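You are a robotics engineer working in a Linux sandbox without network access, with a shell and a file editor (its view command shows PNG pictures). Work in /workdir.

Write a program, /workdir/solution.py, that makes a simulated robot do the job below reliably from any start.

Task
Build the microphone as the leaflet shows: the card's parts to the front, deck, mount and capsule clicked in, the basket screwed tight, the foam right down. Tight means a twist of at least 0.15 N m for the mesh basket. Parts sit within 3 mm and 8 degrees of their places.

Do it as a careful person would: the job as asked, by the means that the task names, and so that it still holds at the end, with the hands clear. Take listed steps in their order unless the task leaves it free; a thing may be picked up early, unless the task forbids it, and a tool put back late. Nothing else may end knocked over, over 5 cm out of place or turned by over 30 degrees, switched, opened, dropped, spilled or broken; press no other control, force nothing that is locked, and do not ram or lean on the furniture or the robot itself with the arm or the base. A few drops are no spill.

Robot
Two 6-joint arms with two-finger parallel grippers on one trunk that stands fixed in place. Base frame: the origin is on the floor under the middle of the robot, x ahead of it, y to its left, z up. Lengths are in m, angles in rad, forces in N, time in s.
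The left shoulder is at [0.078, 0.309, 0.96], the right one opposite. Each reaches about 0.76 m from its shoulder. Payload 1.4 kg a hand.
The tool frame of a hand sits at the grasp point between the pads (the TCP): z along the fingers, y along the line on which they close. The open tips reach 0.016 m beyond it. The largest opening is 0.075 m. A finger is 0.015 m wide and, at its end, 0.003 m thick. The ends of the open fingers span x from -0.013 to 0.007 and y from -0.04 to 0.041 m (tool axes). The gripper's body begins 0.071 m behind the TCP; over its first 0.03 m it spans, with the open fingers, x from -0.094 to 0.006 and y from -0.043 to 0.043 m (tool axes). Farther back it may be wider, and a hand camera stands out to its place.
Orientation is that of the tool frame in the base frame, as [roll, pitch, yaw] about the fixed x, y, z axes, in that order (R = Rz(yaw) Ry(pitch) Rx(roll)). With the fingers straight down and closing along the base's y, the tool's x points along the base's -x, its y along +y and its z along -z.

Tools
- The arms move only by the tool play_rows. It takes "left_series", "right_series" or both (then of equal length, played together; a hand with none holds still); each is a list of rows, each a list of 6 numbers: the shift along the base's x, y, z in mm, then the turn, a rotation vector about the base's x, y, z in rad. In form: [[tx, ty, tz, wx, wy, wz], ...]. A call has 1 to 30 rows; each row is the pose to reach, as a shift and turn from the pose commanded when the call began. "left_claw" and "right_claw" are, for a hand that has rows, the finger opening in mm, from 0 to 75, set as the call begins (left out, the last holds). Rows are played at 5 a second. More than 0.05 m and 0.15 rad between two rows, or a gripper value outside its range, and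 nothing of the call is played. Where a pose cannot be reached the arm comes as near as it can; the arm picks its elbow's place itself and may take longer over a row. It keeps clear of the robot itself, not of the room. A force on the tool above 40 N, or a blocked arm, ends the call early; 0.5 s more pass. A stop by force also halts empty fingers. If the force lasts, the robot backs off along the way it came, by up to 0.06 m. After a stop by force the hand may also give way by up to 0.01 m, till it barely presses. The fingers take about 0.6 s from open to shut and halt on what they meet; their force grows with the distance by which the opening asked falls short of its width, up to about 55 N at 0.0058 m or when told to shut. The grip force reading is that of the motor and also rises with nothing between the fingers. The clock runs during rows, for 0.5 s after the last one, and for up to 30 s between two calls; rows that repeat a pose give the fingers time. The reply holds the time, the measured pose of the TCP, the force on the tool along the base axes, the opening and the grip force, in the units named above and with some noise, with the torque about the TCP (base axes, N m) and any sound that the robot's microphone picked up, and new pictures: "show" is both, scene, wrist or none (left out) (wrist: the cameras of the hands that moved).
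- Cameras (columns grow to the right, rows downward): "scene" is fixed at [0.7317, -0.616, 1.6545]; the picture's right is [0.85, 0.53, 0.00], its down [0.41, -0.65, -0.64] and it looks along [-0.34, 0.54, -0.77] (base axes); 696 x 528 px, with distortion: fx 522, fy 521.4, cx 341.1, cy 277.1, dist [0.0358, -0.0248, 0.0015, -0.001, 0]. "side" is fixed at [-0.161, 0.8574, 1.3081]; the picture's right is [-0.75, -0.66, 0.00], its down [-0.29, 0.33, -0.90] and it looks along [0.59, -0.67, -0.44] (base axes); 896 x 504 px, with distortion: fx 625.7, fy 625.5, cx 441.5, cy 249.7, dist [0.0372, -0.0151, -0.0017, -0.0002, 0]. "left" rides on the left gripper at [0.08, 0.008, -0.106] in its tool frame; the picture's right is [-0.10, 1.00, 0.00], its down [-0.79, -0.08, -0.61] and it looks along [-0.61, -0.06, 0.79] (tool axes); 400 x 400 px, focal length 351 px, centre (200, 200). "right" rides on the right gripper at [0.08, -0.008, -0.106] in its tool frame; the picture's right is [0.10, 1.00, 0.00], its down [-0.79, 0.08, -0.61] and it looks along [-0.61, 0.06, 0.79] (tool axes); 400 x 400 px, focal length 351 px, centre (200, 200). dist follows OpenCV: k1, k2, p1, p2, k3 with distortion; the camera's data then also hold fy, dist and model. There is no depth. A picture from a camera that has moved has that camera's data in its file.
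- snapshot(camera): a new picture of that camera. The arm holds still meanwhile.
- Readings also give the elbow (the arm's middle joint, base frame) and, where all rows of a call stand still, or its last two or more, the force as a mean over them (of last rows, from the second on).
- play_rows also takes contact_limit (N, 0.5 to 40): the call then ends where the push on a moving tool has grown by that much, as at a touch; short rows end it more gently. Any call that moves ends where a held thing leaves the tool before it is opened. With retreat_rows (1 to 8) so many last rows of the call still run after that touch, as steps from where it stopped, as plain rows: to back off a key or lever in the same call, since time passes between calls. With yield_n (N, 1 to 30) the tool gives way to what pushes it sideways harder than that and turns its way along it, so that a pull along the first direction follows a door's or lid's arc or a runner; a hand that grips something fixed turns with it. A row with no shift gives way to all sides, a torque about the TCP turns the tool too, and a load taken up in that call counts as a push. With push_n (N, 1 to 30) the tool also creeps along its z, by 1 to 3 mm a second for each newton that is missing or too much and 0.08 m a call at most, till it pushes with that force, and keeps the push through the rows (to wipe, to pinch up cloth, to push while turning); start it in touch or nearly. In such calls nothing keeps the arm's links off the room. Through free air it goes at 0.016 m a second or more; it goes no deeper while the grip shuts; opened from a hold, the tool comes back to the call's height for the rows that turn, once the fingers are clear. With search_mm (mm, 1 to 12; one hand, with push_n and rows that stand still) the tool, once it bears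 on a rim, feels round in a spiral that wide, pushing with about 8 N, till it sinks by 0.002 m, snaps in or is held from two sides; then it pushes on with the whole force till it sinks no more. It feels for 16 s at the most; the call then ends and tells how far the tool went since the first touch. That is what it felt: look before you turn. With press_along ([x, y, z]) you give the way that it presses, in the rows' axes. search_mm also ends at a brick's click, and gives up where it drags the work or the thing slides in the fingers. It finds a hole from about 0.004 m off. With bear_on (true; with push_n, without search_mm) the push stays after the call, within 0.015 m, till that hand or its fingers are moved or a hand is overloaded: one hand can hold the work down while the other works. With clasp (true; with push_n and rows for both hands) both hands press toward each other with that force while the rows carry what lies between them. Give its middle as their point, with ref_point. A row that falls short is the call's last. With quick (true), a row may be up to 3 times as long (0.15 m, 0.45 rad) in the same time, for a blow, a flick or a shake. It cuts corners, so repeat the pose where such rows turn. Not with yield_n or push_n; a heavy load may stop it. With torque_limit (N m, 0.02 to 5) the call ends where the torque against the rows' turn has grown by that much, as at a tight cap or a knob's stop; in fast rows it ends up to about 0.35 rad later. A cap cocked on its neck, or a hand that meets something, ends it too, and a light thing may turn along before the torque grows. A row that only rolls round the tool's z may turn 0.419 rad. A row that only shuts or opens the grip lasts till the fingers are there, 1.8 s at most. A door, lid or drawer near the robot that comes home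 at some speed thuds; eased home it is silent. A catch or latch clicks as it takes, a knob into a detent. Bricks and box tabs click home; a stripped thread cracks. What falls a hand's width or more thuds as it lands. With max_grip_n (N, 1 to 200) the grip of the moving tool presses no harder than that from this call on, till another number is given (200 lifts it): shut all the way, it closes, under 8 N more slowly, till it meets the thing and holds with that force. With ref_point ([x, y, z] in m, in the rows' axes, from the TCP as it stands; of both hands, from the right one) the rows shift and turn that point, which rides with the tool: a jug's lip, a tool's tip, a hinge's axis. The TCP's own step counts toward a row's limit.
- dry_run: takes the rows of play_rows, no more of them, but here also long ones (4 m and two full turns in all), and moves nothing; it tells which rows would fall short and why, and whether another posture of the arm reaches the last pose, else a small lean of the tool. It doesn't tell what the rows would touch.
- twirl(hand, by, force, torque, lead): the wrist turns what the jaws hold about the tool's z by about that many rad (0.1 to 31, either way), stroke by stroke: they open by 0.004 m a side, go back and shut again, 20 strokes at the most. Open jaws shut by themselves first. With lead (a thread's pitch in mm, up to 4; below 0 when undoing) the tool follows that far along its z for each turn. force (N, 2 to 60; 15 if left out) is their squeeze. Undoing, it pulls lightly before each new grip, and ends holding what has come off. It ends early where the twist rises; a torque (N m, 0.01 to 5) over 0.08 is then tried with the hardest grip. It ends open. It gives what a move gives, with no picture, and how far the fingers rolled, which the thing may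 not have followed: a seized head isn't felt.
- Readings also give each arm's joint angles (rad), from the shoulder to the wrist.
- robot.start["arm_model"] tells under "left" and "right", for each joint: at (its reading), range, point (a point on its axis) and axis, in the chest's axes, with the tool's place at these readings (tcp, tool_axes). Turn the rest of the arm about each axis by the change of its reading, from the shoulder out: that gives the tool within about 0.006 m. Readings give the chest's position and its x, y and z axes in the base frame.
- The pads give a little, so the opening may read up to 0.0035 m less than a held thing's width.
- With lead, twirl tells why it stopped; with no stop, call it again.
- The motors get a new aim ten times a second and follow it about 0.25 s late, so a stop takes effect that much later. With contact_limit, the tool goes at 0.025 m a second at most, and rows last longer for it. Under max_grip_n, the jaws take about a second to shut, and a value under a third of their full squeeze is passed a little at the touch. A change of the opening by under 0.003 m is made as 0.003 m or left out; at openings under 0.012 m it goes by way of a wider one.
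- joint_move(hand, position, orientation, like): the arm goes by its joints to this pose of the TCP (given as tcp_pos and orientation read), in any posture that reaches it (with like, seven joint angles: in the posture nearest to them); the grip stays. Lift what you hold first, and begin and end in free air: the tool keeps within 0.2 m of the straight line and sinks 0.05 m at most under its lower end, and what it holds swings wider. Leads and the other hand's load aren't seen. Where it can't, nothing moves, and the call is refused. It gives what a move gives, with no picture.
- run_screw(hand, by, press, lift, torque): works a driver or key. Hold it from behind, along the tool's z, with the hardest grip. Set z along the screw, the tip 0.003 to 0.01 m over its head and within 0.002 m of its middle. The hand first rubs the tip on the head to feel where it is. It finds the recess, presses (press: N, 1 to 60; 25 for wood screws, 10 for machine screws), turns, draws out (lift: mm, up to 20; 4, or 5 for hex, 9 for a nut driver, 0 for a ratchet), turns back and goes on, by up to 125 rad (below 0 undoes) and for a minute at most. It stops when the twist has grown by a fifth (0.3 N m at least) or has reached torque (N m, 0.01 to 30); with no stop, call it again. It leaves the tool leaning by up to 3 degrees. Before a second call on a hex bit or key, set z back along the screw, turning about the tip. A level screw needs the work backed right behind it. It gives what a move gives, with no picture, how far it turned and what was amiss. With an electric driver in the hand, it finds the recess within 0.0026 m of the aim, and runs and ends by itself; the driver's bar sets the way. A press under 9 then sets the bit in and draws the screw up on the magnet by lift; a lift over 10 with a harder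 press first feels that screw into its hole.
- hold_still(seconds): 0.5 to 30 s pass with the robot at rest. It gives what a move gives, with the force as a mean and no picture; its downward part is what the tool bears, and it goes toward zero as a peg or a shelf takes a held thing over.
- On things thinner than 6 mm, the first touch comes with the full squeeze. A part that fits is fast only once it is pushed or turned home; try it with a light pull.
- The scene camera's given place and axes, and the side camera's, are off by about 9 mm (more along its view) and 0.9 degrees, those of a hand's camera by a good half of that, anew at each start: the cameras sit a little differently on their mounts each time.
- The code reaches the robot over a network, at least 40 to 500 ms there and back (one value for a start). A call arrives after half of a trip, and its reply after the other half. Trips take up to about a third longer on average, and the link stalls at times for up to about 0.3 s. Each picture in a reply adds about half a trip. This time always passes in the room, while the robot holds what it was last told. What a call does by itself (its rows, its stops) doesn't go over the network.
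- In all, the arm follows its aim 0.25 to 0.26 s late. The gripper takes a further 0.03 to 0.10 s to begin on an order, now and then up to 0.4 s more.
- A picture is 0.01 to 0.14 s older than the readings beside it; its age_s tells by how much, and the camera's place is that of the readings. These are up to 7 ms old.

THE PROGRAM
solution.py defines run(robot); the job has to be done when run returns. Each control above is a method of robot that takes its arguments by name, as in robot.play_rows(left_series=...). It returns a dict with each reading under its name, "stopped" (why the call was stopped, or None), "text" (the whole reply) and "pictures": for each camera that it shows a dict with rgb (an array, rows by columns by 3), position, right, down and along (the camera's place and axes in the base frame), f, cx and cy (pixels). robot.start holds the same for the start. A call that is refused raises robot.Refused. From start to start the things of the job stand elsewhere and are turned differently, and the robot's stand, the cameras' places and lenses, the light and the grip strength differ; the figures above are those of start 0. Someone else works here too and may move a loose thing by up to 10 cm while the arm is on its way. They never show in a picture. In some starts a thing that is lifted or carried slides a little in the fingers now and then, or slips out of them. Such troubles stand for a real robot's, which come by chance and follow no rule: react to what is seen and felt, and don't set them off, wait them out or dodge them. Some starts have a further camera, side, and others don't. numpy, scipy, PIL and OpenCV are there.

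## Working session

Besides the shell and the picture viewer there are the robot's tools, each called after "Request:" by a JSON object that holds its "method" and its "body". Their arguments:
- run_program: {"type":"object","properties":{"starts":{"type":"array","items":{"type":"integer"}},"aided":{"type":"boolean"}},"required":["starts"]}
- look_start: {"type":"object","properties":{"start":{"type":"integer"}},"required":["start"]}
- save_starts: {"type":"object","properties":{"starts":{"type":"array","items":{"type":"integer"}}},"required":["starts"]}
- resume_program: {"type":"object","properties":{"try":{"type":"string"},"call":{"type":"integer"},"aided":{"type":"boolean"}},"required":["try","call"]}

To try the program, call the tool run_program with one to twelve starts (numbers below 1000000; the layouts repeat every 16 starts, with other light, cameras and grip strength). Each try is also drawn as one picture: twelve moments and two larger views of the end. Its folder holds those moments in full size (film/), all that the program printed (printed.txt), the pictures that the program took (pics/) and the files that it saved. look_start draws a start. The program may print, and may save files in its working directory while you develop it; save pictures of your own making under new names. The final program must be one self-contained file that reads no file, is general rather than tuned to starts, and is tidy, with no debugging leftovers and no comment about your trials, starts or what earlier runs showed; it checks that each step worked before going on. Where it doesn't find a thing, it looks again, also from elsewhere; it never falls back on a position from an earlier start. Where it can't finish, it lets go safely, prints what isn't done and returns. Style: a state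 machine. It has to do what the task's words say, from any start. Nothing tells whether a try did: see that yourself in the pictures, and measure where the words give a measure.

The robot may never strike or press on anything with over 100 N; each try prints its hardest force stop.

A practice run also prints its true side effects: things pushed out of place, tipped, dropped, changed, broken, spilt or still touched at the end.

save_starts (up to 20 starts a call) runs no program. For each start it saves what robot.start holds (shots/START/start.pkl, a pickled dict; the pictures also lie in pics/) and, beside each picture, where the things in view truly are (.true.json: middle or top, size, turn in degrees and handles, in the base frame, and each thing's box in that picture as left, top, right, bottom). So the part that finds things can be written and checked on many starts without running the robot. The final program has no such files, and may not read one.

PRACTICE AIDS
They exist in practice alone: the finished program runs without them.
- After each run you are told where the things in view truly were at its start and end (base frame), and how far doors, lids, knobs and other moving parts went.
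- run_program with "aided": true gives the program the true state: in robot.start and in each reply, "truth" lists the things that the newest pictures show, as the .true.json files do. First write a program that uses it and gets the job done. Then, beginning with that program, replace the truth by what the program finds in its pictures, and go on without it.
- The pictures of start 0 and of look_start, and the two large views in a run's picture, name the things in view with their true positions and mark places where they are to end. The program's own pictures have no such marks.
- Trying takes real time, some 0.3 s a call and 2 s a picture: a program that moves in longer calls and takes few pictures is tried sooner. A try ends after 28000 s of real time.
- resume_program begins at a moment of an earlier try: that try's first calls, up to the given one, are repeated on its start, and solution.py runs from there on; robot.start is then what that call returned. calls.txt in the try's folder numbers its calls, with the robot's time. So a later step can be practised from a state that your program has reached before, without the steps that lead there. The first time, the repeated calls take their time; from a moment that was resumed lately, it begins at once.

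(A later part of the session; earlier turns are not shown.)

```bash
cd /workdir; cat dev/ends2.py | head -30; sed -n 1,60p src/m8_bench.py; ls runs/0[4-6]*/log.pkl | wc -l; ls runs/0[4-6]*/ex.pkl | wc -l; grep -n "class View" -A32 src/m5_vision.py
```

```text
exec(open('/workdir/dev/replay.py').read().split("if __name__")[0])
D=pickle.load(open('/workdir/cache/ends.pkl','rb'))
import sys
sys.path.insert(0,'/workdir/dev')
from mont import mont
ims=[];lab=[]
pts=np.transpose(grid(np.linspace(-5.6,5.6,29),np.linspace(-3,3,15),[29]))/1e3
for o in D:
    img=cv2.GaussianBlur(o['rgb']/np.float32(o['tint']),(0,0),0.55)
    for e,turn in enumerate([np.eye(4),end_for_end(29)]):
        P=inverse(o['camera'])@o['pose']@turn
        loc=transform(P,pts);mid=loc.mean(0)
        px=loc[:,:2]/loc[:,2:]*o['f']+199.5
        area=11.2*6e-6*max(-(P[:3,2]@mid),0)*o['f']**2/mid[2]**3
        if area<40 or px.min()<3 or px[:,1].max()>LOWEST_ROW or px[:,0].max()>396: continue
        rays=np.c_[(px-199.5)/o['f'],np.ones(len(px))]
        scene=[(globals()[n.upper()] if isinstance(n,str) and n.upper() in globals() else None,p) for n,p in o['things']]
        L=read_pixels(np.log(img.mean(2)+0.06).astype(np.float32),px[:,None])[:,0]
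        A=np.c_[pts[:,:2],np.ones(len(pts))];r=L-A@np.linalg.lstsq(A,L,rcond=None)[0]
        c=px.mean(0).astype(int);crop=cv2.getRectSubPix(o['rgb'],(60,60),tuple(map(float,c)))
        ims.append(cv2.resize(crop,(120,120),interpolation=cv2.INTER_CUBIC));lab.append(f"{'S' if e==0 else 'P'} {r.std():.2f} {area:.0f}")
        print(o['run'],o['call'],o['kind'],'slot' if e==0 else 'plain',f'{area:.0f} {r.std():.3f}')
order=np.argsort([l for l in lab])
mont([ims[k] for k in order],12,1,'/tmp/m.png',[lab[k] for k in order])


# ----------------------------------------------------------------------------- the bench

UNSEEN_ROOM = [TABLE_TOP, box_between((0.29, -1, 0), (1.2, 1, 0.9)),
               box_between((0.38, 0.15, 0), (1.2, 1, 1.03)), box_between((0.38, -1, 0), (1.2, -0.4, 1.03))]
BOARD_HULL = [brick(100, 280, (-50, 0)), brick(7, 21, (0, 30)).moved(frame(RACK_PLACE)),
              brick(9, 12, (0, 11.6)).moved(frame(HOLDER_PLACE))]
LEAFLET_HULL = [brick((-8, 4), 213, (-3, 310)).moved(frame((-0.0965, 0, 0), about(Y, 0.52))), brick((-40, 88), 128, (0, 210))]
IN_HAND = np.array([0.003, 0.0005, 0.003, 0.03, 0.08, 0.03])
IN_PLACE = np.array([0.0003, 0.0003, 0.0004, 0.004, 0.004, 0.01])
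SEATING = np.array([0.0007, 0.0007, 0.004, 0.03, 0.03, 0.03])
FOOT_SLIDE = np.array([0.002, 0.002, 0.0002, 0.002, 0.002, 0.03])
FROM_AFAR, FROM_NEAR = (14, 7, 4, 2.5), (7, 4, 2.5)
GOOD_CALIBRATION = 0.42


class Match(NamedTuple):
    """How well the pictures bear out a thing's edges and its colours, from 0 to 1, and how many edge points show."""
    edges: float
    points: int
    colours: float

    @property
    def quality(self):
        return self.edges ** 0.5 * self.colours ** 0.25

    def merit(self):
        return self.edges ** 2 * np.sqrt(self.colours * self.points)


def commonest_colour(rgb):
    """The mean of those pixels whose hue is the commonest."""
    hue = np.log((rgb[:, ::2] + 4.0) / (rgb[:, 1:2] + 4.0))
    alike = np.ones(len(rgb), bool)
    for reach in (0.2, 0.12, 0.08, 0.06, 0.06):
        off = norm(hue - np.median(hue[alike], 0))
        alike = off <= max(reach, off.min())
    return rgb[alike].mean(0)


def colour_agreement(views, things):
    """For each thing, how well the pixels that should show it suit its materials."""
    pixels = COARSE_PIXELS[1::2, 1::2].reshape(-1, 2)
    sums, counts = np.zeros((2, len(things)))
    for view in views:
        _, thing, material, _ = cast(view.rays(pixels), scene_in(view, things))
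        hit = thing >= 0
        sums += np.bincount(thing[hit], view.likeness(material[hit], pixels[hit, None], True)[:, 0], len(things))
        counts += np.bincount(thing[hit], minlength=len(things))
    return sums / np.maximum(counts, 1)


class Bench:
    """What is known about the things on the bench, kept up to date from the hands' cameras."""

    def __init__(self, rig):
        self.rig = rig
        self.tint = {hand: MAT_COLOUR for hand in HANDS}
        self.board = self.leaflet = None
62
68
62:class View:
63-    """A hand camera's picture."""
64-
65-    def __init__(self, stance, picture, tint):
66-        self.stance, self.focal = stance, picture["f"]
67-        self.centre = np.array([picture["cx"], picture["cy"]]) - 0.5
68-        self.camera = stance.carrying(stance.arm.camera_seat, [stance.arm.errors])
69-        self.rgb, self.fingers = picture["rgb"], stance.fingers()
70-        self.balance(tint)
71-
72-    def balance(self, tint):
73-        """Take colours against the one that the mat has in this camera."""
74-        self.image = cv2.GaussianBlur(self.rgb / np.float32(tint), (0, 0), 0.55)
75-        soft = cv2.GaussianBlur(self.image, (0, 0), 0.6) + np.float32(0.06)
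76-        light = np.log(soft.mean(2))
77-        contrast = np.sqrt(cv2.blur((light - cv2.blur(light, (7, 7))) ** 2, (5, 5)))
78-        self.colours = np.dstack([np.log(soft[..., 0] / soft[..., 1]), np.log(soft[..., 2] / soft[..., 1]),
79-                                  light, contrast])
80-        self._misfits = {}
81-
82-    def misfit(self, material, shaded):
83-        """How many spreads, squared, each pixel's colour lies from a material's, which may be in the shade."""
84-        if (material, shaded) not in self._misfits:
85-            middle, spread = np.float32(COLOURS[MATERIALS[material]])[:, :3]
86-            error, shade = (self.colours[..., :3] - middle) / spread, SHADE / spread
87-            depth = shaded * np.clip(error @ shade / (shade @ shade + 1.5), 0, 1.2)
88-            self._misfits[material, shaded] = ((error - depth[..., None] * shade) ** 2).sum(2) + 1.5 * depth ** 2
89-        return self._misfits[material, shaded]
90-
91-    def likeness(self, materials, pixels, shaded=False):
92-        """How well the pixels in each row suit that row's material, from 0 to 1."""
93-        result = np.ones(pixels.shape[:-1], np.float32)
94-        for material in set(materials) - {0}:
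```

```bash
cd /workdir && wc -l src/* && cat b.sh
```

```text
   177 src/m1_geom.py
   238 src/m2_arm.py
   209 src/m3_plan.py
   148 src/m4_shapes.py
   347 src/m5_vision.py
   202 src/m6_parts.py
   300 src/m7_find.py
   245 src/m8_bench.py
   260 src/m9_choose.py
   227 src/ma_hands.py
   150 src/mb_scout.py
   291 src/mc_fitter.py
   210 src/md_job.py
  3004 total
#!/bin/bash
# usage: b.sh [statefile [extra.py]] -> traced build;  b.sh final -> plain build
cd /workdir
if [ "$1" = final ]; then cat src/m*.py > solution.py; else
cat src/m*.py dev/trace.py > solution.py
if [ -n "$1" ] && [ "$1" != - ]; then python3 -c "
import base64,sys,pickle;b=open('$1','rb').read();print('import base64\nSTATE=pickle.loads(base64.b64decode(%r))'%base64.b64encode(b));print('calls',pickle.loads(b)['calls'],file=sys.stderr)" >> solution.py; else echo "STATE=None" >> solution.py; fi
[ -n "$2" ] && cat $2 >> solution.py
fi
cd /tmp; python3 -c "exec(open('/workdir/solution.py').read())"
```

```bash
cd /workdir && cat src/m8_bench.py && cat src/m6_parts.py
```

```text
# ----------------------------------------------------------------------------- the bench

UNSEEN_ROOM = [TABLE_TOP, box_between((0.29, -1, 0), (1.2, 1, 0.9)),
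               box_between((0.38, 0.15, 0), (1.2, 1, 1.03)), box_between((0.38, -1, 0), (1.2, -0.4, 1.03))]
BOARD_HULL = [brick(100, 280, (-50, 0)), brick(7, 21, (0, 30)).moved(frame(RACK_PLACE)),
              brick(9, 12, (0, 11.6)).moved(frame(HOLDER_PLACE))]
LEAFLET_HULL = [brick((-8, 4), 213, (-3, 310)).moved(frame((-0.0965, 0, 0), about(Y, 0.52))), brick((-40, 88), 128, (0, 210))]
IN_HAND = np.array([0.003, 0.0005, 0.003, 0.03, 0.08, 0.03])
IN_PLACE = np.array([0.0003, 0.0003, 0.0004, 0.004, 0.004, 0.01])
SEATING = np.array([0.0007, 0.0007, 0.004, 0.03, 0.03, 0.03])
FOOT_SLIDE = np.array([0.002, 0.002, 0.0002, 0.002, 0.002, 0.03])
FROM_AFAR, FROM_NEAR = (14, 7, 4, 2.5), (7, 4, 2.5)
GOOD_CALIBRATION = 0.42


class Match(NamedTuple):
    """How well the pictures bear out a thing's edges and its colours, from 0 to 1, and how many edge points show."""
    edges: float
    points: int
    colours: float

    @property
    def quality(self):
        return self.edges ** 0.5 * self.colours ** 0.25

    def merit(self):
        return self.edges ** 2 * np.sqrt(self.colours * self.points)


def commonest_colour(rgb):
    """The mean of those pixels whose hue is the commonest."""
    hue = np.log((rgb[:, ::2] + 4.0) / (rgb[:, 1:2] + 4.0))
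    alike = np.ones(len(rgb), bool)
    for reach in (0.2, 0.12, 0.08, 0.06, 0.06):
        off = norm(hue - np.median(hue[alike], 0))
        alike = off <= max(reach, off.min())
    return rgb[alike].mean(0)


def colour_agreement(views, things):
    """For each thing, how well the pixels that should show it suit its materials."""
    pixels = COARSE_PIXELS[1::2, 1::2].reshape(-1, 2)
    sums, counts = np.zeros((2, len(things)))
    for view in views:
        _, thing, material, _ = cast(view.rays(pixels), scene_in(view, things))
        hit = thing >= 0
        sums += np.bincount(thing[hit], view.likeness(material[hit], pixels[hit, None], True)[:, 0], len(things))
        counts += np.bincount(thing[hit], minlength=len(things))
    return sums / np.maximum(counts, 1)


class Bench:
    """What is known about the things on the bench, kept up to date from the hands' cameras."""

    def __init__(self, rig):
        self.rig = rig
        self.tint = {hand: MAT_COLOUR for hand in HANDS}
        self.board = self.leaflet = None
        self.furniture = UNSEEN_ROOM
        self.parts = kit()
        self.foot = self.parts[0]
        self.built = [self.foot]
        self.lost = []
        self.failures = []

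    def holder(self, part):
        return next((arm for arm in self.rig.arms.values() if arm.held is part), None)

    def standing(self, without=()):
        """The parts whose places are known and that no hand holds."""
        return [p for p in self.parts if p.pose is not None and p not in without and not self.holder(p)]

    def beneath(self, part):
        """The built parts other than this one."""
        return [other for other in self.built if other is not part]

    def open_clips(self, part):
        """How many of the clips from the foot up to this part have not caught."""
        return sum(bool(other.click) for other in self.parts[:self.parts.index(part) + 1]) - self.rig.clips()

    def microphone(self):
        """All that is built, as one part in the foot's frame."""
        whole = copy.copy(self.foot)
        whole.shape = Shape(*(Solid(MATERIALS[solid.material], transform(inverse(whole.pose) @ part.pose, solid.corners))
                              for part in self.built for solid in part.shape.solids))
        return whole

    def place(self, part, pose):
        """Note a part's pose; the foot takes along what is built on it."""
        for other in self.built[1:] if part is self.foot else ():
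            other.pose = rigid(pose @ inverse(part.pose) @ other.pose)
        part.pose = pose

    def lose(self, part):
        if part not in self.lost:
            self.lost.append(part)

    def blocks(self, without=()):
        """All that is in the way, with room for the lost parts wherever they may have got to."""
        blocks = [block.moved(part.pose) for part in self.standing(without) for block in part.hull]
        for part in (part for part in self.lost if part not in without):
            top = max(p.pose[2, 3] + 2 * p.shape.radius for p in self.built) if part is self.foot else MAT + 0.08
            blocks.append(box_between((*(part.pose[:2, 3] - 0.13), TABLE), (*(part.pose[:2, 3] + 0.13), top)))
        return self.furniture + blocks

    def bystanders(self, part):
        """The blocks of all that a hand has no business to come close to while it moves a part."""
        loose_parts = self.standing([part, *self.built])
        return self.furniture[2:] + [block.moved(other.pose) for other in loose_parts for block in other.hull]

    def failures_near(self, arm, tools):
        """How many attempts of this arm have gone wrong with its tool in much the same poses."""
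        return sum((hand == arm.hand) & (norm((tools - tool)[..., :2, 3]) < 0.015)
                   & ((tools[..., :3, :3] * tool[:3, :3]).sum((-1, -2)) > 1 + 2 * np.cos(0.27)) for hand, tool in self.failures)

    @staticmethod
    def load(arm):
        return arm.held.balls(arm.grip) if arm.held else None

    def body(self, arm, q=None):
        """Balls that cover an arm with what it holds."""
        balls = [finger_balls(arm.opening)[::4], finger_balls(WIDE_OPEN)[::3], hand_balls(arm)]
        balls += [self.load(arm)] * bool(arm.held)
        return placed_balls(arm, arm.joints() if q is None else q, np.vstack(balls))

    def space(self, arm, without=()):
        return Space(arm, self.blocks(without), self.body(self.rig.other(arm)), load=self.load(arm))

    def fixtures(self):
        things = [fixed(self.board, BOARD), fixed(self.board @ frame(RACK_PLACE), RACK),
                  fixed(self.board @ frame(HOLDER_PLACE), HOLDER)]
        return things if self.leaflet is None else [*things, fixed(self.leaflet, LEAFLET)]

    def finder(self, views, wanted, others=()):
        """A finder for the wanted parts among all that is known."""
        known = self.standing(wanted)
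        shelves = [BOARD_HULL[0].moved(self.board)] + [p.hull[0].moved(p.pose) for p in known if p is self.foot]
        return Finder(views, [*self.fixtures(), *others, *(fixed(part.pose, part.shape) for part in known)], shelves)

    def views(self, *arms):
        """New views from these arms, and the stances of both."""
        pictures = self.rig.photograph(*arms)
        stances = {arm: Stance(arm) for arm in self.rig.arms.values()}
        return [View(stances[arm], pictures[arm.hand], self.tint[arm.hand]) for arm in arms], stances

    def find_tints(self, sights):
        """Take the colour that the mat has in each camera, half in the shade, as that camera's tint."""
        pixels = np.transpose(grid(np.arange(4, 400, 8), np.arange(4, LOWEST_ROW, 8)))
        for hand in HANDS:
            own = [(view, things) for view, things, _ in sights if view.stance.arm.hand == hand]
            mat = np.vstack([view.rgb[pixels[:, 1], pixels[:, 0]][cast(view.rays(pixels), scene_in(view, things))[2] == 1]
                             for view, things in own])
            self.tint[hand] = commonest_colour(mat) * HALF_SHADE if len(mat) > 100 else MAT_COLOUR
            for view, _ in own:
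                view.balance(self.tint[hand])

    def calibrate(self, views):
        """Find the mat, and from it and the fingers the arms' errors. Returns the fit and how well it matched."""
        board = loose(find_board(views), BOARD, [0.04, 0.04, 0, 0, 0, 0.08])
        unknowns = [u for view in views for u in view.stance.unknowns] + board.unknowns
        sights = [(view, [board, *view.fingers], []) for view in views]
        Fit([(view, [board], []) for view in views], unknowns, (120, 70))
        for _ in range(4):
            self.find_tints(sights)
            Fit(sights, unknowns, (50, 40, 25, 25))
            self.find_tints(sights)
            fit = Fit(sights, unknowns, (14, 14, 9, 6, 4, 3, 2.5))
            matches = {arm: np.median([[fit.agreement(thing, view)[0] for thing in things]
                                       for view, things, _ in sights if view.stance.arm is arm], 0).min()
                       for arm in self.rig.arms.values()}
            if min(matches.values()) > GOOD_CALIBRATION:
                break
            min(matches, key=matches.get).errors.value[12:15] = RANDOM.normal(size=3) * ARM_ERROR_SPREAD[12:15]
        self.board = rigid(board.pose())
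        return fit, min(matches.values())

    def steady(self, views):
        """Correct the places of these views by the mat."""
        board, *fixtures = self.fixtures()
        Fit([(view, [board, *view.fingers], fixtures) for view in views],
            [u for view in views for u in view.stance.unknowns], FROM_NEAR)
        return views

    def placings(self, stances, spreads):
        """Every part as a thing to fit: in a hand, on the foot, or at rest; spreads gives their freedom."""
        foot_shift = Unknown(spreads.get(self.foot, FOOT_SLIDE))
        things = {}
        for part in self.parts:
            arm = self.holder(part)
            if arm:
                things[part] = stances[arm].carrying(lambda x, grip=arm.grip: small_motion(x) @ grip,
                                                     [Unknown(spreads.get(part, IN_HAND))], part.shape)
            elif part.pose is not None:
                spread = np.zeros(6) if part is self.foot else spreads.get(part, IN_PLACE)
                own = loose(part.pose, part.shape, spread, pivot=part.shape.centre)
                things[part] = own if part not in self.built else Placed(
                    lambda x, y, place=own.place, foot=self.foot.pose: nudged(foot, x) @ inverse(foot) @ place(y),
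                    [foot_shift, *own.unknowns], part.shape)
        return things

    def _match(self, views, stances, parts, spreads, stages):
        """Fit these parts to the views. Returns their matches, the fit, and all parts as fitted things."""
        things = self.placings(stances, spreads)
        board, *fixtures = self.fixtures()
        matched, looking = [things[part] for part in parts], [view.stance for view in views]
        hiding = fixtures + [thing for part, thing in things.items() if part not in parts]
        hiding += [finger for stance in stances.values() if stance not in looking for finger in stance.fingers()]
        traced = [*matched, board, *(finger for view in views for finger in view.fingers)]
        fit = Fit([(view, traced, hiding) for view in views], [u for thing in looking + matched for u in thing.unknowns], stages)
        colours = colour_agreement(views, traced + hiding)
        return {part: Match(*fit.agreement(thing), colour) for part, thing, colour in zip(parts, matched, colours)}, fit, things

    def _suppose(self, part, pose, stances):
        arm = self.holder(part)
        if arm:
            arm.grip = rigid(inverse(stances[arm].pose()) @ pose)
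        else:
            part.pose = rigid(pose)

    def examine(self, arms, parts, spreads=None, stages=FROM_AFAR, trials=()):
        """Look from these arms and correct the poses of these parts. Returns how well each one matched.

        trials are further poses in which the first part may be.
        """
        views, stances = self.views(*arms)
        outcomes = [self._match(views, stances, parts, spreads or {}, stages)]
        if len(trials):
            finder = self.finder(views, parts[:1], [finger for stance in stances.values() for finger in stance.fingers()])
            for pose in finder.likeliest(parts[0], trials):
                self._suppose(parts[0], pose, stances)
                outcomes.append(self._match(views, stances, parts, spreads or {}, stages))
        merits = [matches[parts[0]].merit() for matches, _, _ in outcomes]
        matches, fit, things = outcomes[np.argmax([1.1 * merits[0], *merits[1:]])]
        fit.apply()
        for arm in arms:
            arm.trim = small_motion(stances[arm].unknowns[1].value)
        for part, thing in things.items():
            self._suppose(part, thing.pose(), stances)
        part, pose = parts[0], things[parts[0]].pose()
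        if part.ends and matches[part].quality > 0.7 and part.ends.evidence(views, [*self.fixtures(), *things.values()], pose) < -CLEAR_ENDS:
            self._suppose(part, pose @ part.ends.flip, stances)
            raise Trouble(f"the {part.name} is the other way round")
        return matches


# ----------------------------------------------------------------------------- the kit

ALL_ROUND = np.arange(12) * np.pi / 6
ACROSS_WIDTH, ACROSS_FACES = np.array([0.5, -0.5]) * np.pi, np.array([0, np.pi])
TIP_HALF = 0.0068
CLEAR_ENDS = 0.5


class Holds(NamedTuple):
    """Tool poses in a part's frame, with the width between the fingers and a penalty for each."""
    poses: np.ndarray
    widths: np.ndarray
    penalties: np.ndarray


def hold_poses(azimuth, tilt, along, height):
    """Tool poses with the middle of the fingertips at a height, and so far beyond the part's axis."""
    axes = tool_axes(azimuth, tilt)
    tips = np.stack(np.broadcast_arrays(along * np.cos(azimuth), along * np.sin(azimuth), height), -1)
    return frame(tips - axes[..., 2] * FINGER_TIP, axes)


def hold_rows(width, azimuth, tilt, along, height, penalty):
    return [(pose, width / 1e3, penalty) for pose in hold_poses(azimuth, tilt, along, height)]


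def from_above(width, azimuths, floor, overlap, penalty=0.0):
    """Holds whose fingers come down to a floor and cover so much of the part above it; lengths in mm."""
    azimuth, tilt = grid(azimuths, np.radians(np.arange(-30, 51, 10)))
    along = overlap / 2e3 * np.tan(tilt - 0.3)
    return hold_rows(width, azimuth, tilt, along, floor / 1e3 + TIP_HALF * np.abs(np.sin(tilt)), penalty)


def from_aside(width, azimuths, height, past, penalty=0.0, sides=(-1, 1)):
    """Holds whose fingers reach so far past the part's axis at a height; lengths in mm."""
    azimuth, side, tilt = grid(azimuths, sides, np.radians(np.arange(50, 111, 10)))
    along = side * (past / 1e3 - TIP_HALF * np.abs(np.cos(tilt)))
    return hold_rows(width, azimuth, side * tilt, along, np.full(len(tilt), height / 1e3), penalty)


def moved(holds, motions, penalty=0.0):
    """The holds, and their images under motions that leave the gripped faces the same."""
    return holds + [(motion @ pose, width, own + penalty) for motion in motions for pose, width, own in holds]


def post(radius, low, high, pose=np.eye(4)):
    return Block(pose @ frame(Z * (low + high) / 2e3), np.array([radius, radius, (high - low) / 2]) / 1e3, True)


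def brick(x, y, z):
    return box_between(*np.transpose([limits(extent) for extent in (x, y, z)]) / 1e3)


def tipped(shape, angle=90, roll=0):
    """The pose of a shape on the ground at the origin, rolled about its axis and then tipped forward; in degrees."""
    pose = turned(X, np.radians(angle)) @ turned(Z, np.radians(roll)) @ frame(-shape.centre)
    return shifted(pose, -Z * transform(pose, shape.corners)[:, 2].min())


class Mark:
    """A dark rectangle in a round face at the top of a part, and the turns that change nothing else; in mm."""

    def __init__(self, half, surround, height, contrast, turns):
        points = np.transpose(grid(*(np.linspace(-a, a, 19) for a in surround), [height]))
        points = points[norm(points[:, :2] / surround) <= 1]
        inside = (np.abs(points[:, :2]) < half).all(1)
        self.points, self.weights = points / 1e3, ~inside / (~inside).sum() - inside / inside.sum()
        self.area, self.contrast, self.turns = 4e-6 * np.prod(half), contrast, np.array(turns)


class Ends:
    """Tells a part's ends apart: in like patches of points on the one, the brightness is rougher than a limit.

    flip turns the part end for end, and so takes these patches to the smooth end.
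    """

    def __init__(self, patches, normals, limit, flip):
        self.patches, self.normals, self.limit, self.flip = patches / 1e3, normals, limit, flip
        trends = np.c_[np.ones(patches.shape[1]), patches[0]]
        self.without_trend = np.eye(len(trends)) - trends @ np.linalg.pinv(trends, 1e-9)

    def _roughness(self, view, scene, pose):
        local = inverse(view.camera.pose()) @ pose
        points = transform(local, self.patches.reshape(-1, 3)).reshape(self.patches.shape)
        pixels, middles = view.project(points), points.mean(1)
        depth = cast(view.rays(pixels.reshape(-1, 2)), scene)[0].reshape(pixels.shape[:2])
        facing = -((self.normals @ local[:3, :3].T) * unit(middles)).sum(1)
        shown = (view.shows(pixels) & (depth > points[..., 2] - 0.004)).all(1) & (facing > np.maximum(0.35, 8 * norm(middles) ** 2))
        if pixels[shown, :, 0].size < 40:
            return 0.0
        brightness = np.log(read_pixels(view.image.mean(2), pixels[shown]) + 0.06)
        return np.log((brightness @ self.without_trend).std(1).mean() / self.limit + 0.01)

    def evidence(self, views, things, pose):
        """Above 0 where the views speak for this pose, below 0 where they have the part end for end."""
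        scenes = [(view, scene_in(view, [*things, *view.fingers])) for view in views]
        return sum(self._roughness(*scene, pose) - self._roughness(*scene, pose @ self.flip) for scene in scenes)


class Part:
    """One part of the microphone: how it looks, how to hold it and where it belongs.

    turns lists the poses that leave it unchanged, rests the ways it is laid on level ground, leans the other
    ways it may lie there, nests its places on the board. It sits on its base at the height seat. On the way
    there it passes the mouths of its guides at those heights above the seat, and from engaged downward it stays
    in them by itself; all three in mm. It is gripped with the force squeeze, or only up to its width if that
    is 0, and clicks in at the force click.
    """

    def __init__(self, name, shape, hull, holds, turns, rests, base=None, seat=0, mouths=(0,), engaged=0, squeeze=25,
                 click=0, weight=0, nests=(), leans=(), mark=None, ends=None):
        self.name, self.shape, self.hull, self.turns, self.rests = name, shape, hull, np.array(turns), rests
        self.holds = Holds(*map(np.array, zip(*holds)))
        self.base, self.seat, self.mouths, self.engaged = base, seat / 1e3, np.array(mouths) / 1e3, engaged / 1e3
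        self.squeeze, self.click, self.weight = squeeze, click, weight
        self.nests, self.leans, self.mark, self.ends = nests, leans, mark, ends
        self.skin = np.vstack([block.skin() for block in hull])
        self.round = len(turns) > 2
        self.pose = None

    def home(self):
        return self.base.pose @ frame(Z * self.seat)

    def middle(self):
        return transform(self.pose, self.shape.centre)

    def is_guided(self):
        """Whether the part stands in line with its home, no higher than the first of its mouths."""
        if not self.base or self.base.pose is None or self.pose is None:
            return False
        local = inverse(self.home()) @ self.likest(self.pose, self.home())
        return norm(local[:2, 3]) < 0.008 and local[2, 2] > 0.95 and -0.006 < local[2, 3] < self.mouths[0] + 0.004

    def rise(self):
        """How far the part stands above its home."""
        return (inverse(self.home()) @ self.likest(self.pose, self.home()))[2, 3]

    def way_home(self):
        """Poses on the part's way down through its guides."""
        return self.home() @ frame(Z * np.arange(0, self.mouths[0] + 0.003, 0.002)[:, None])

    def balls(self, pose):
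        return np.c_[transform(pose, self.skin), np.zeros(len(self.skin))]

    def likest(self, pose, model):
        """The same pose of the part, described as nearly like a model pose as its symmetry allows."""
        poses = pose @ self.turns
        pose = poses[(poses[:, :3, :3] * model[:3, :3]).sum((1, 2)).argmax()]
        return pose @ turned(Z, heading((inverse(pose) @ model)[:2, 0])) if self.round else pose


def end_for_end(length):
    return frame(Z * length / 1e3, about(X, np.pi))


def kit():
    """The parts in the leaflet's order."""
    standing, half_turns, all_turns = np.eye(4), turned(Z, ACROSS_FACES), turned(Z, ALL_ROUND)
    disc = frame(Z * 0.0273)
    slot = np.transpose(grid(np.linspace(-5.6, 5.6, 15), np.linspace(-3, 3, 9), [29]))
    outward = about(Z, np.arange(48) * np.pi / 24)[..., 0]
    mesh = 22.4 * outward[:, None] + Z * np.linspace(56, 64, 9)[:, None]
    foot = Part("foot", FOOT,
                [post(56, 0, 16.3), post(23, 16.3, 54), *(brick(x, 4.4, (54, 128)) for x in ((13.5, 18.4), (-18.4, -13.5)))],
                from_above(36.8, ACROSS_WIDTH, 98, 24), [standing], [standing], squeeze=55, weight=13.3)
    card = Part("card", CARD, [brick(16, 1.2, (0, 66)), brick(9.6, (-12.4, 0), (12, 43.4))],
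                from_above(2.4, ACROSS_FACES, 52, 12) + from_above(32, ACROSS_WIDTH, 42, 20, 0.5)
                + [hold for height in (8, 15, 22, 30, 37, 44)
                   for hold in from_aside(32, ACROSS_WIDTH, height, min(7, 14.8 - height / 4.1), abs(height - 37) / 40)]
                + [hold for side in (-1, 1) for hold in from_aside(19.2, [side * np.pi / 2], 37, -1.6, 6, [side])],
                [standing], [tipped(CARD, 104), tipped(CARD, -90)],
                foot, 54, [74], 57, 20, nests=frame(RACK_PLACE, about(Z, ACROSS_WIDTH)),
                leans=[tipped(CARD, 52), tipped(CARD, 90, 58), tipped(CARD, 90, -58)])
    tube = Part("tube", TUBE, [post(23, 0, 80)],
                moved(from_above(45.8, ALL_ROUND, 54, 24) + from_above(45.8, ALL_ROUND, 65, 13, 1.5)
                      + from_aside(45.8, ALL_ROUND, 56, 12), [end_for_end(79.7)]),
                [*all_turns, *(all_turns @ end_for_end(79.7))], [standing, tipped(TUBE)], foot, 48, [80, 6])
    deck = Part("deck", DECK, [post(23, 0, 15.2), post(19.6, 15.2, 21.6)], from_above(45.6, ALL_ROUND, 8, 8),
                half_turns, [standing], tube, 74, [6], 2, 55, 24,
                leans=[tipped(DECK, 180)], mark=Mark((8.3, 5.8), (10.3, 10.3), 21, 0.4, turned(Z, np.radians(np.arange(-90, 90, 1.5)))))
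    mount = Part("mount", MOUNT, [brick(8, 5.5, (0, 29))],
                 from_above(16, ACROSS_WIDTH, 16, 12) + from_above(11, ACROSS_FACES, 16, 12)
                 + moved(from_aside(16, ACROSS_WIDTH, 21, 3.7) + from_aside(11, ACROSS_FACES, 21, 6), [end_for_end(29)]),
                 half_turns, [standing, tipped(MOUNT), tipped(MOUNT, 90, 90)], deck, 10, [12], 5, 50, 18,
                 mark=Mark((4.3, 1.7), (7.5, 4.6), 29, 0.25, [standing, end_for_end(29)]),
                 ends=Ends(slot[None], Z[None], 0.085, end_for_end(29)))
    capsule = Part("capsule", CAPSULE, [post(16, -4.8, 4.8, disc @ turned(X, np.pi / 2)), brick(7, 4.7, (0, 13))],
                   from_above(32, ACROSS_WIDTH, 19, 16) + from_above(9.6, ACROSS_FACES, 24, 16, 0.5)
                   + moved(from_aside(32, ACROSS_WIDTH, 27, 3),
                           disc @ turned(Y, np.radians([-40, -20, 20, 40, 140, 160, 180, 200, 220])) @ inverse(disc), 1.0),
                   half_turns, [tipped(CAPSULE)], mount, 21, [8], 4, 40, 18,
                   nests=[frame(HOLDER_PLACE + Z * 0.0035, about(Z, np.pi / 2))],
                   leans=[tipped(CAPSULE, angle, 90) for angle in (65, 110, 155)])
    basket = Part("basket", BASKET, [post(23, 0, 70)],
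                  from_above(45, ALL_ROUND, 40, 20) + moved(from_aside(45, ALL_ROUND, 42, 12), [end_for_end(66)]),
                  all_turns, [standing, tipped(BASKET)], deck, 16, [59, 5.6], 6.5, 14,
                  ends=Ends(mesh, outward, 0.13, end_for_end(68)))
    foam = Part("foam", FOAM, [post(29, 0, 64)], from_above(57.6, ALL_ROUND, 30, 20) + from_aside(57.6, ALL_ROUND, 35, 14),
                all_turns, [standing, tipped(FOAM)], basket, 16, [54], 46, 0)
    return [foot, card, tube, deck, mount, capsule, basket, foam]
```

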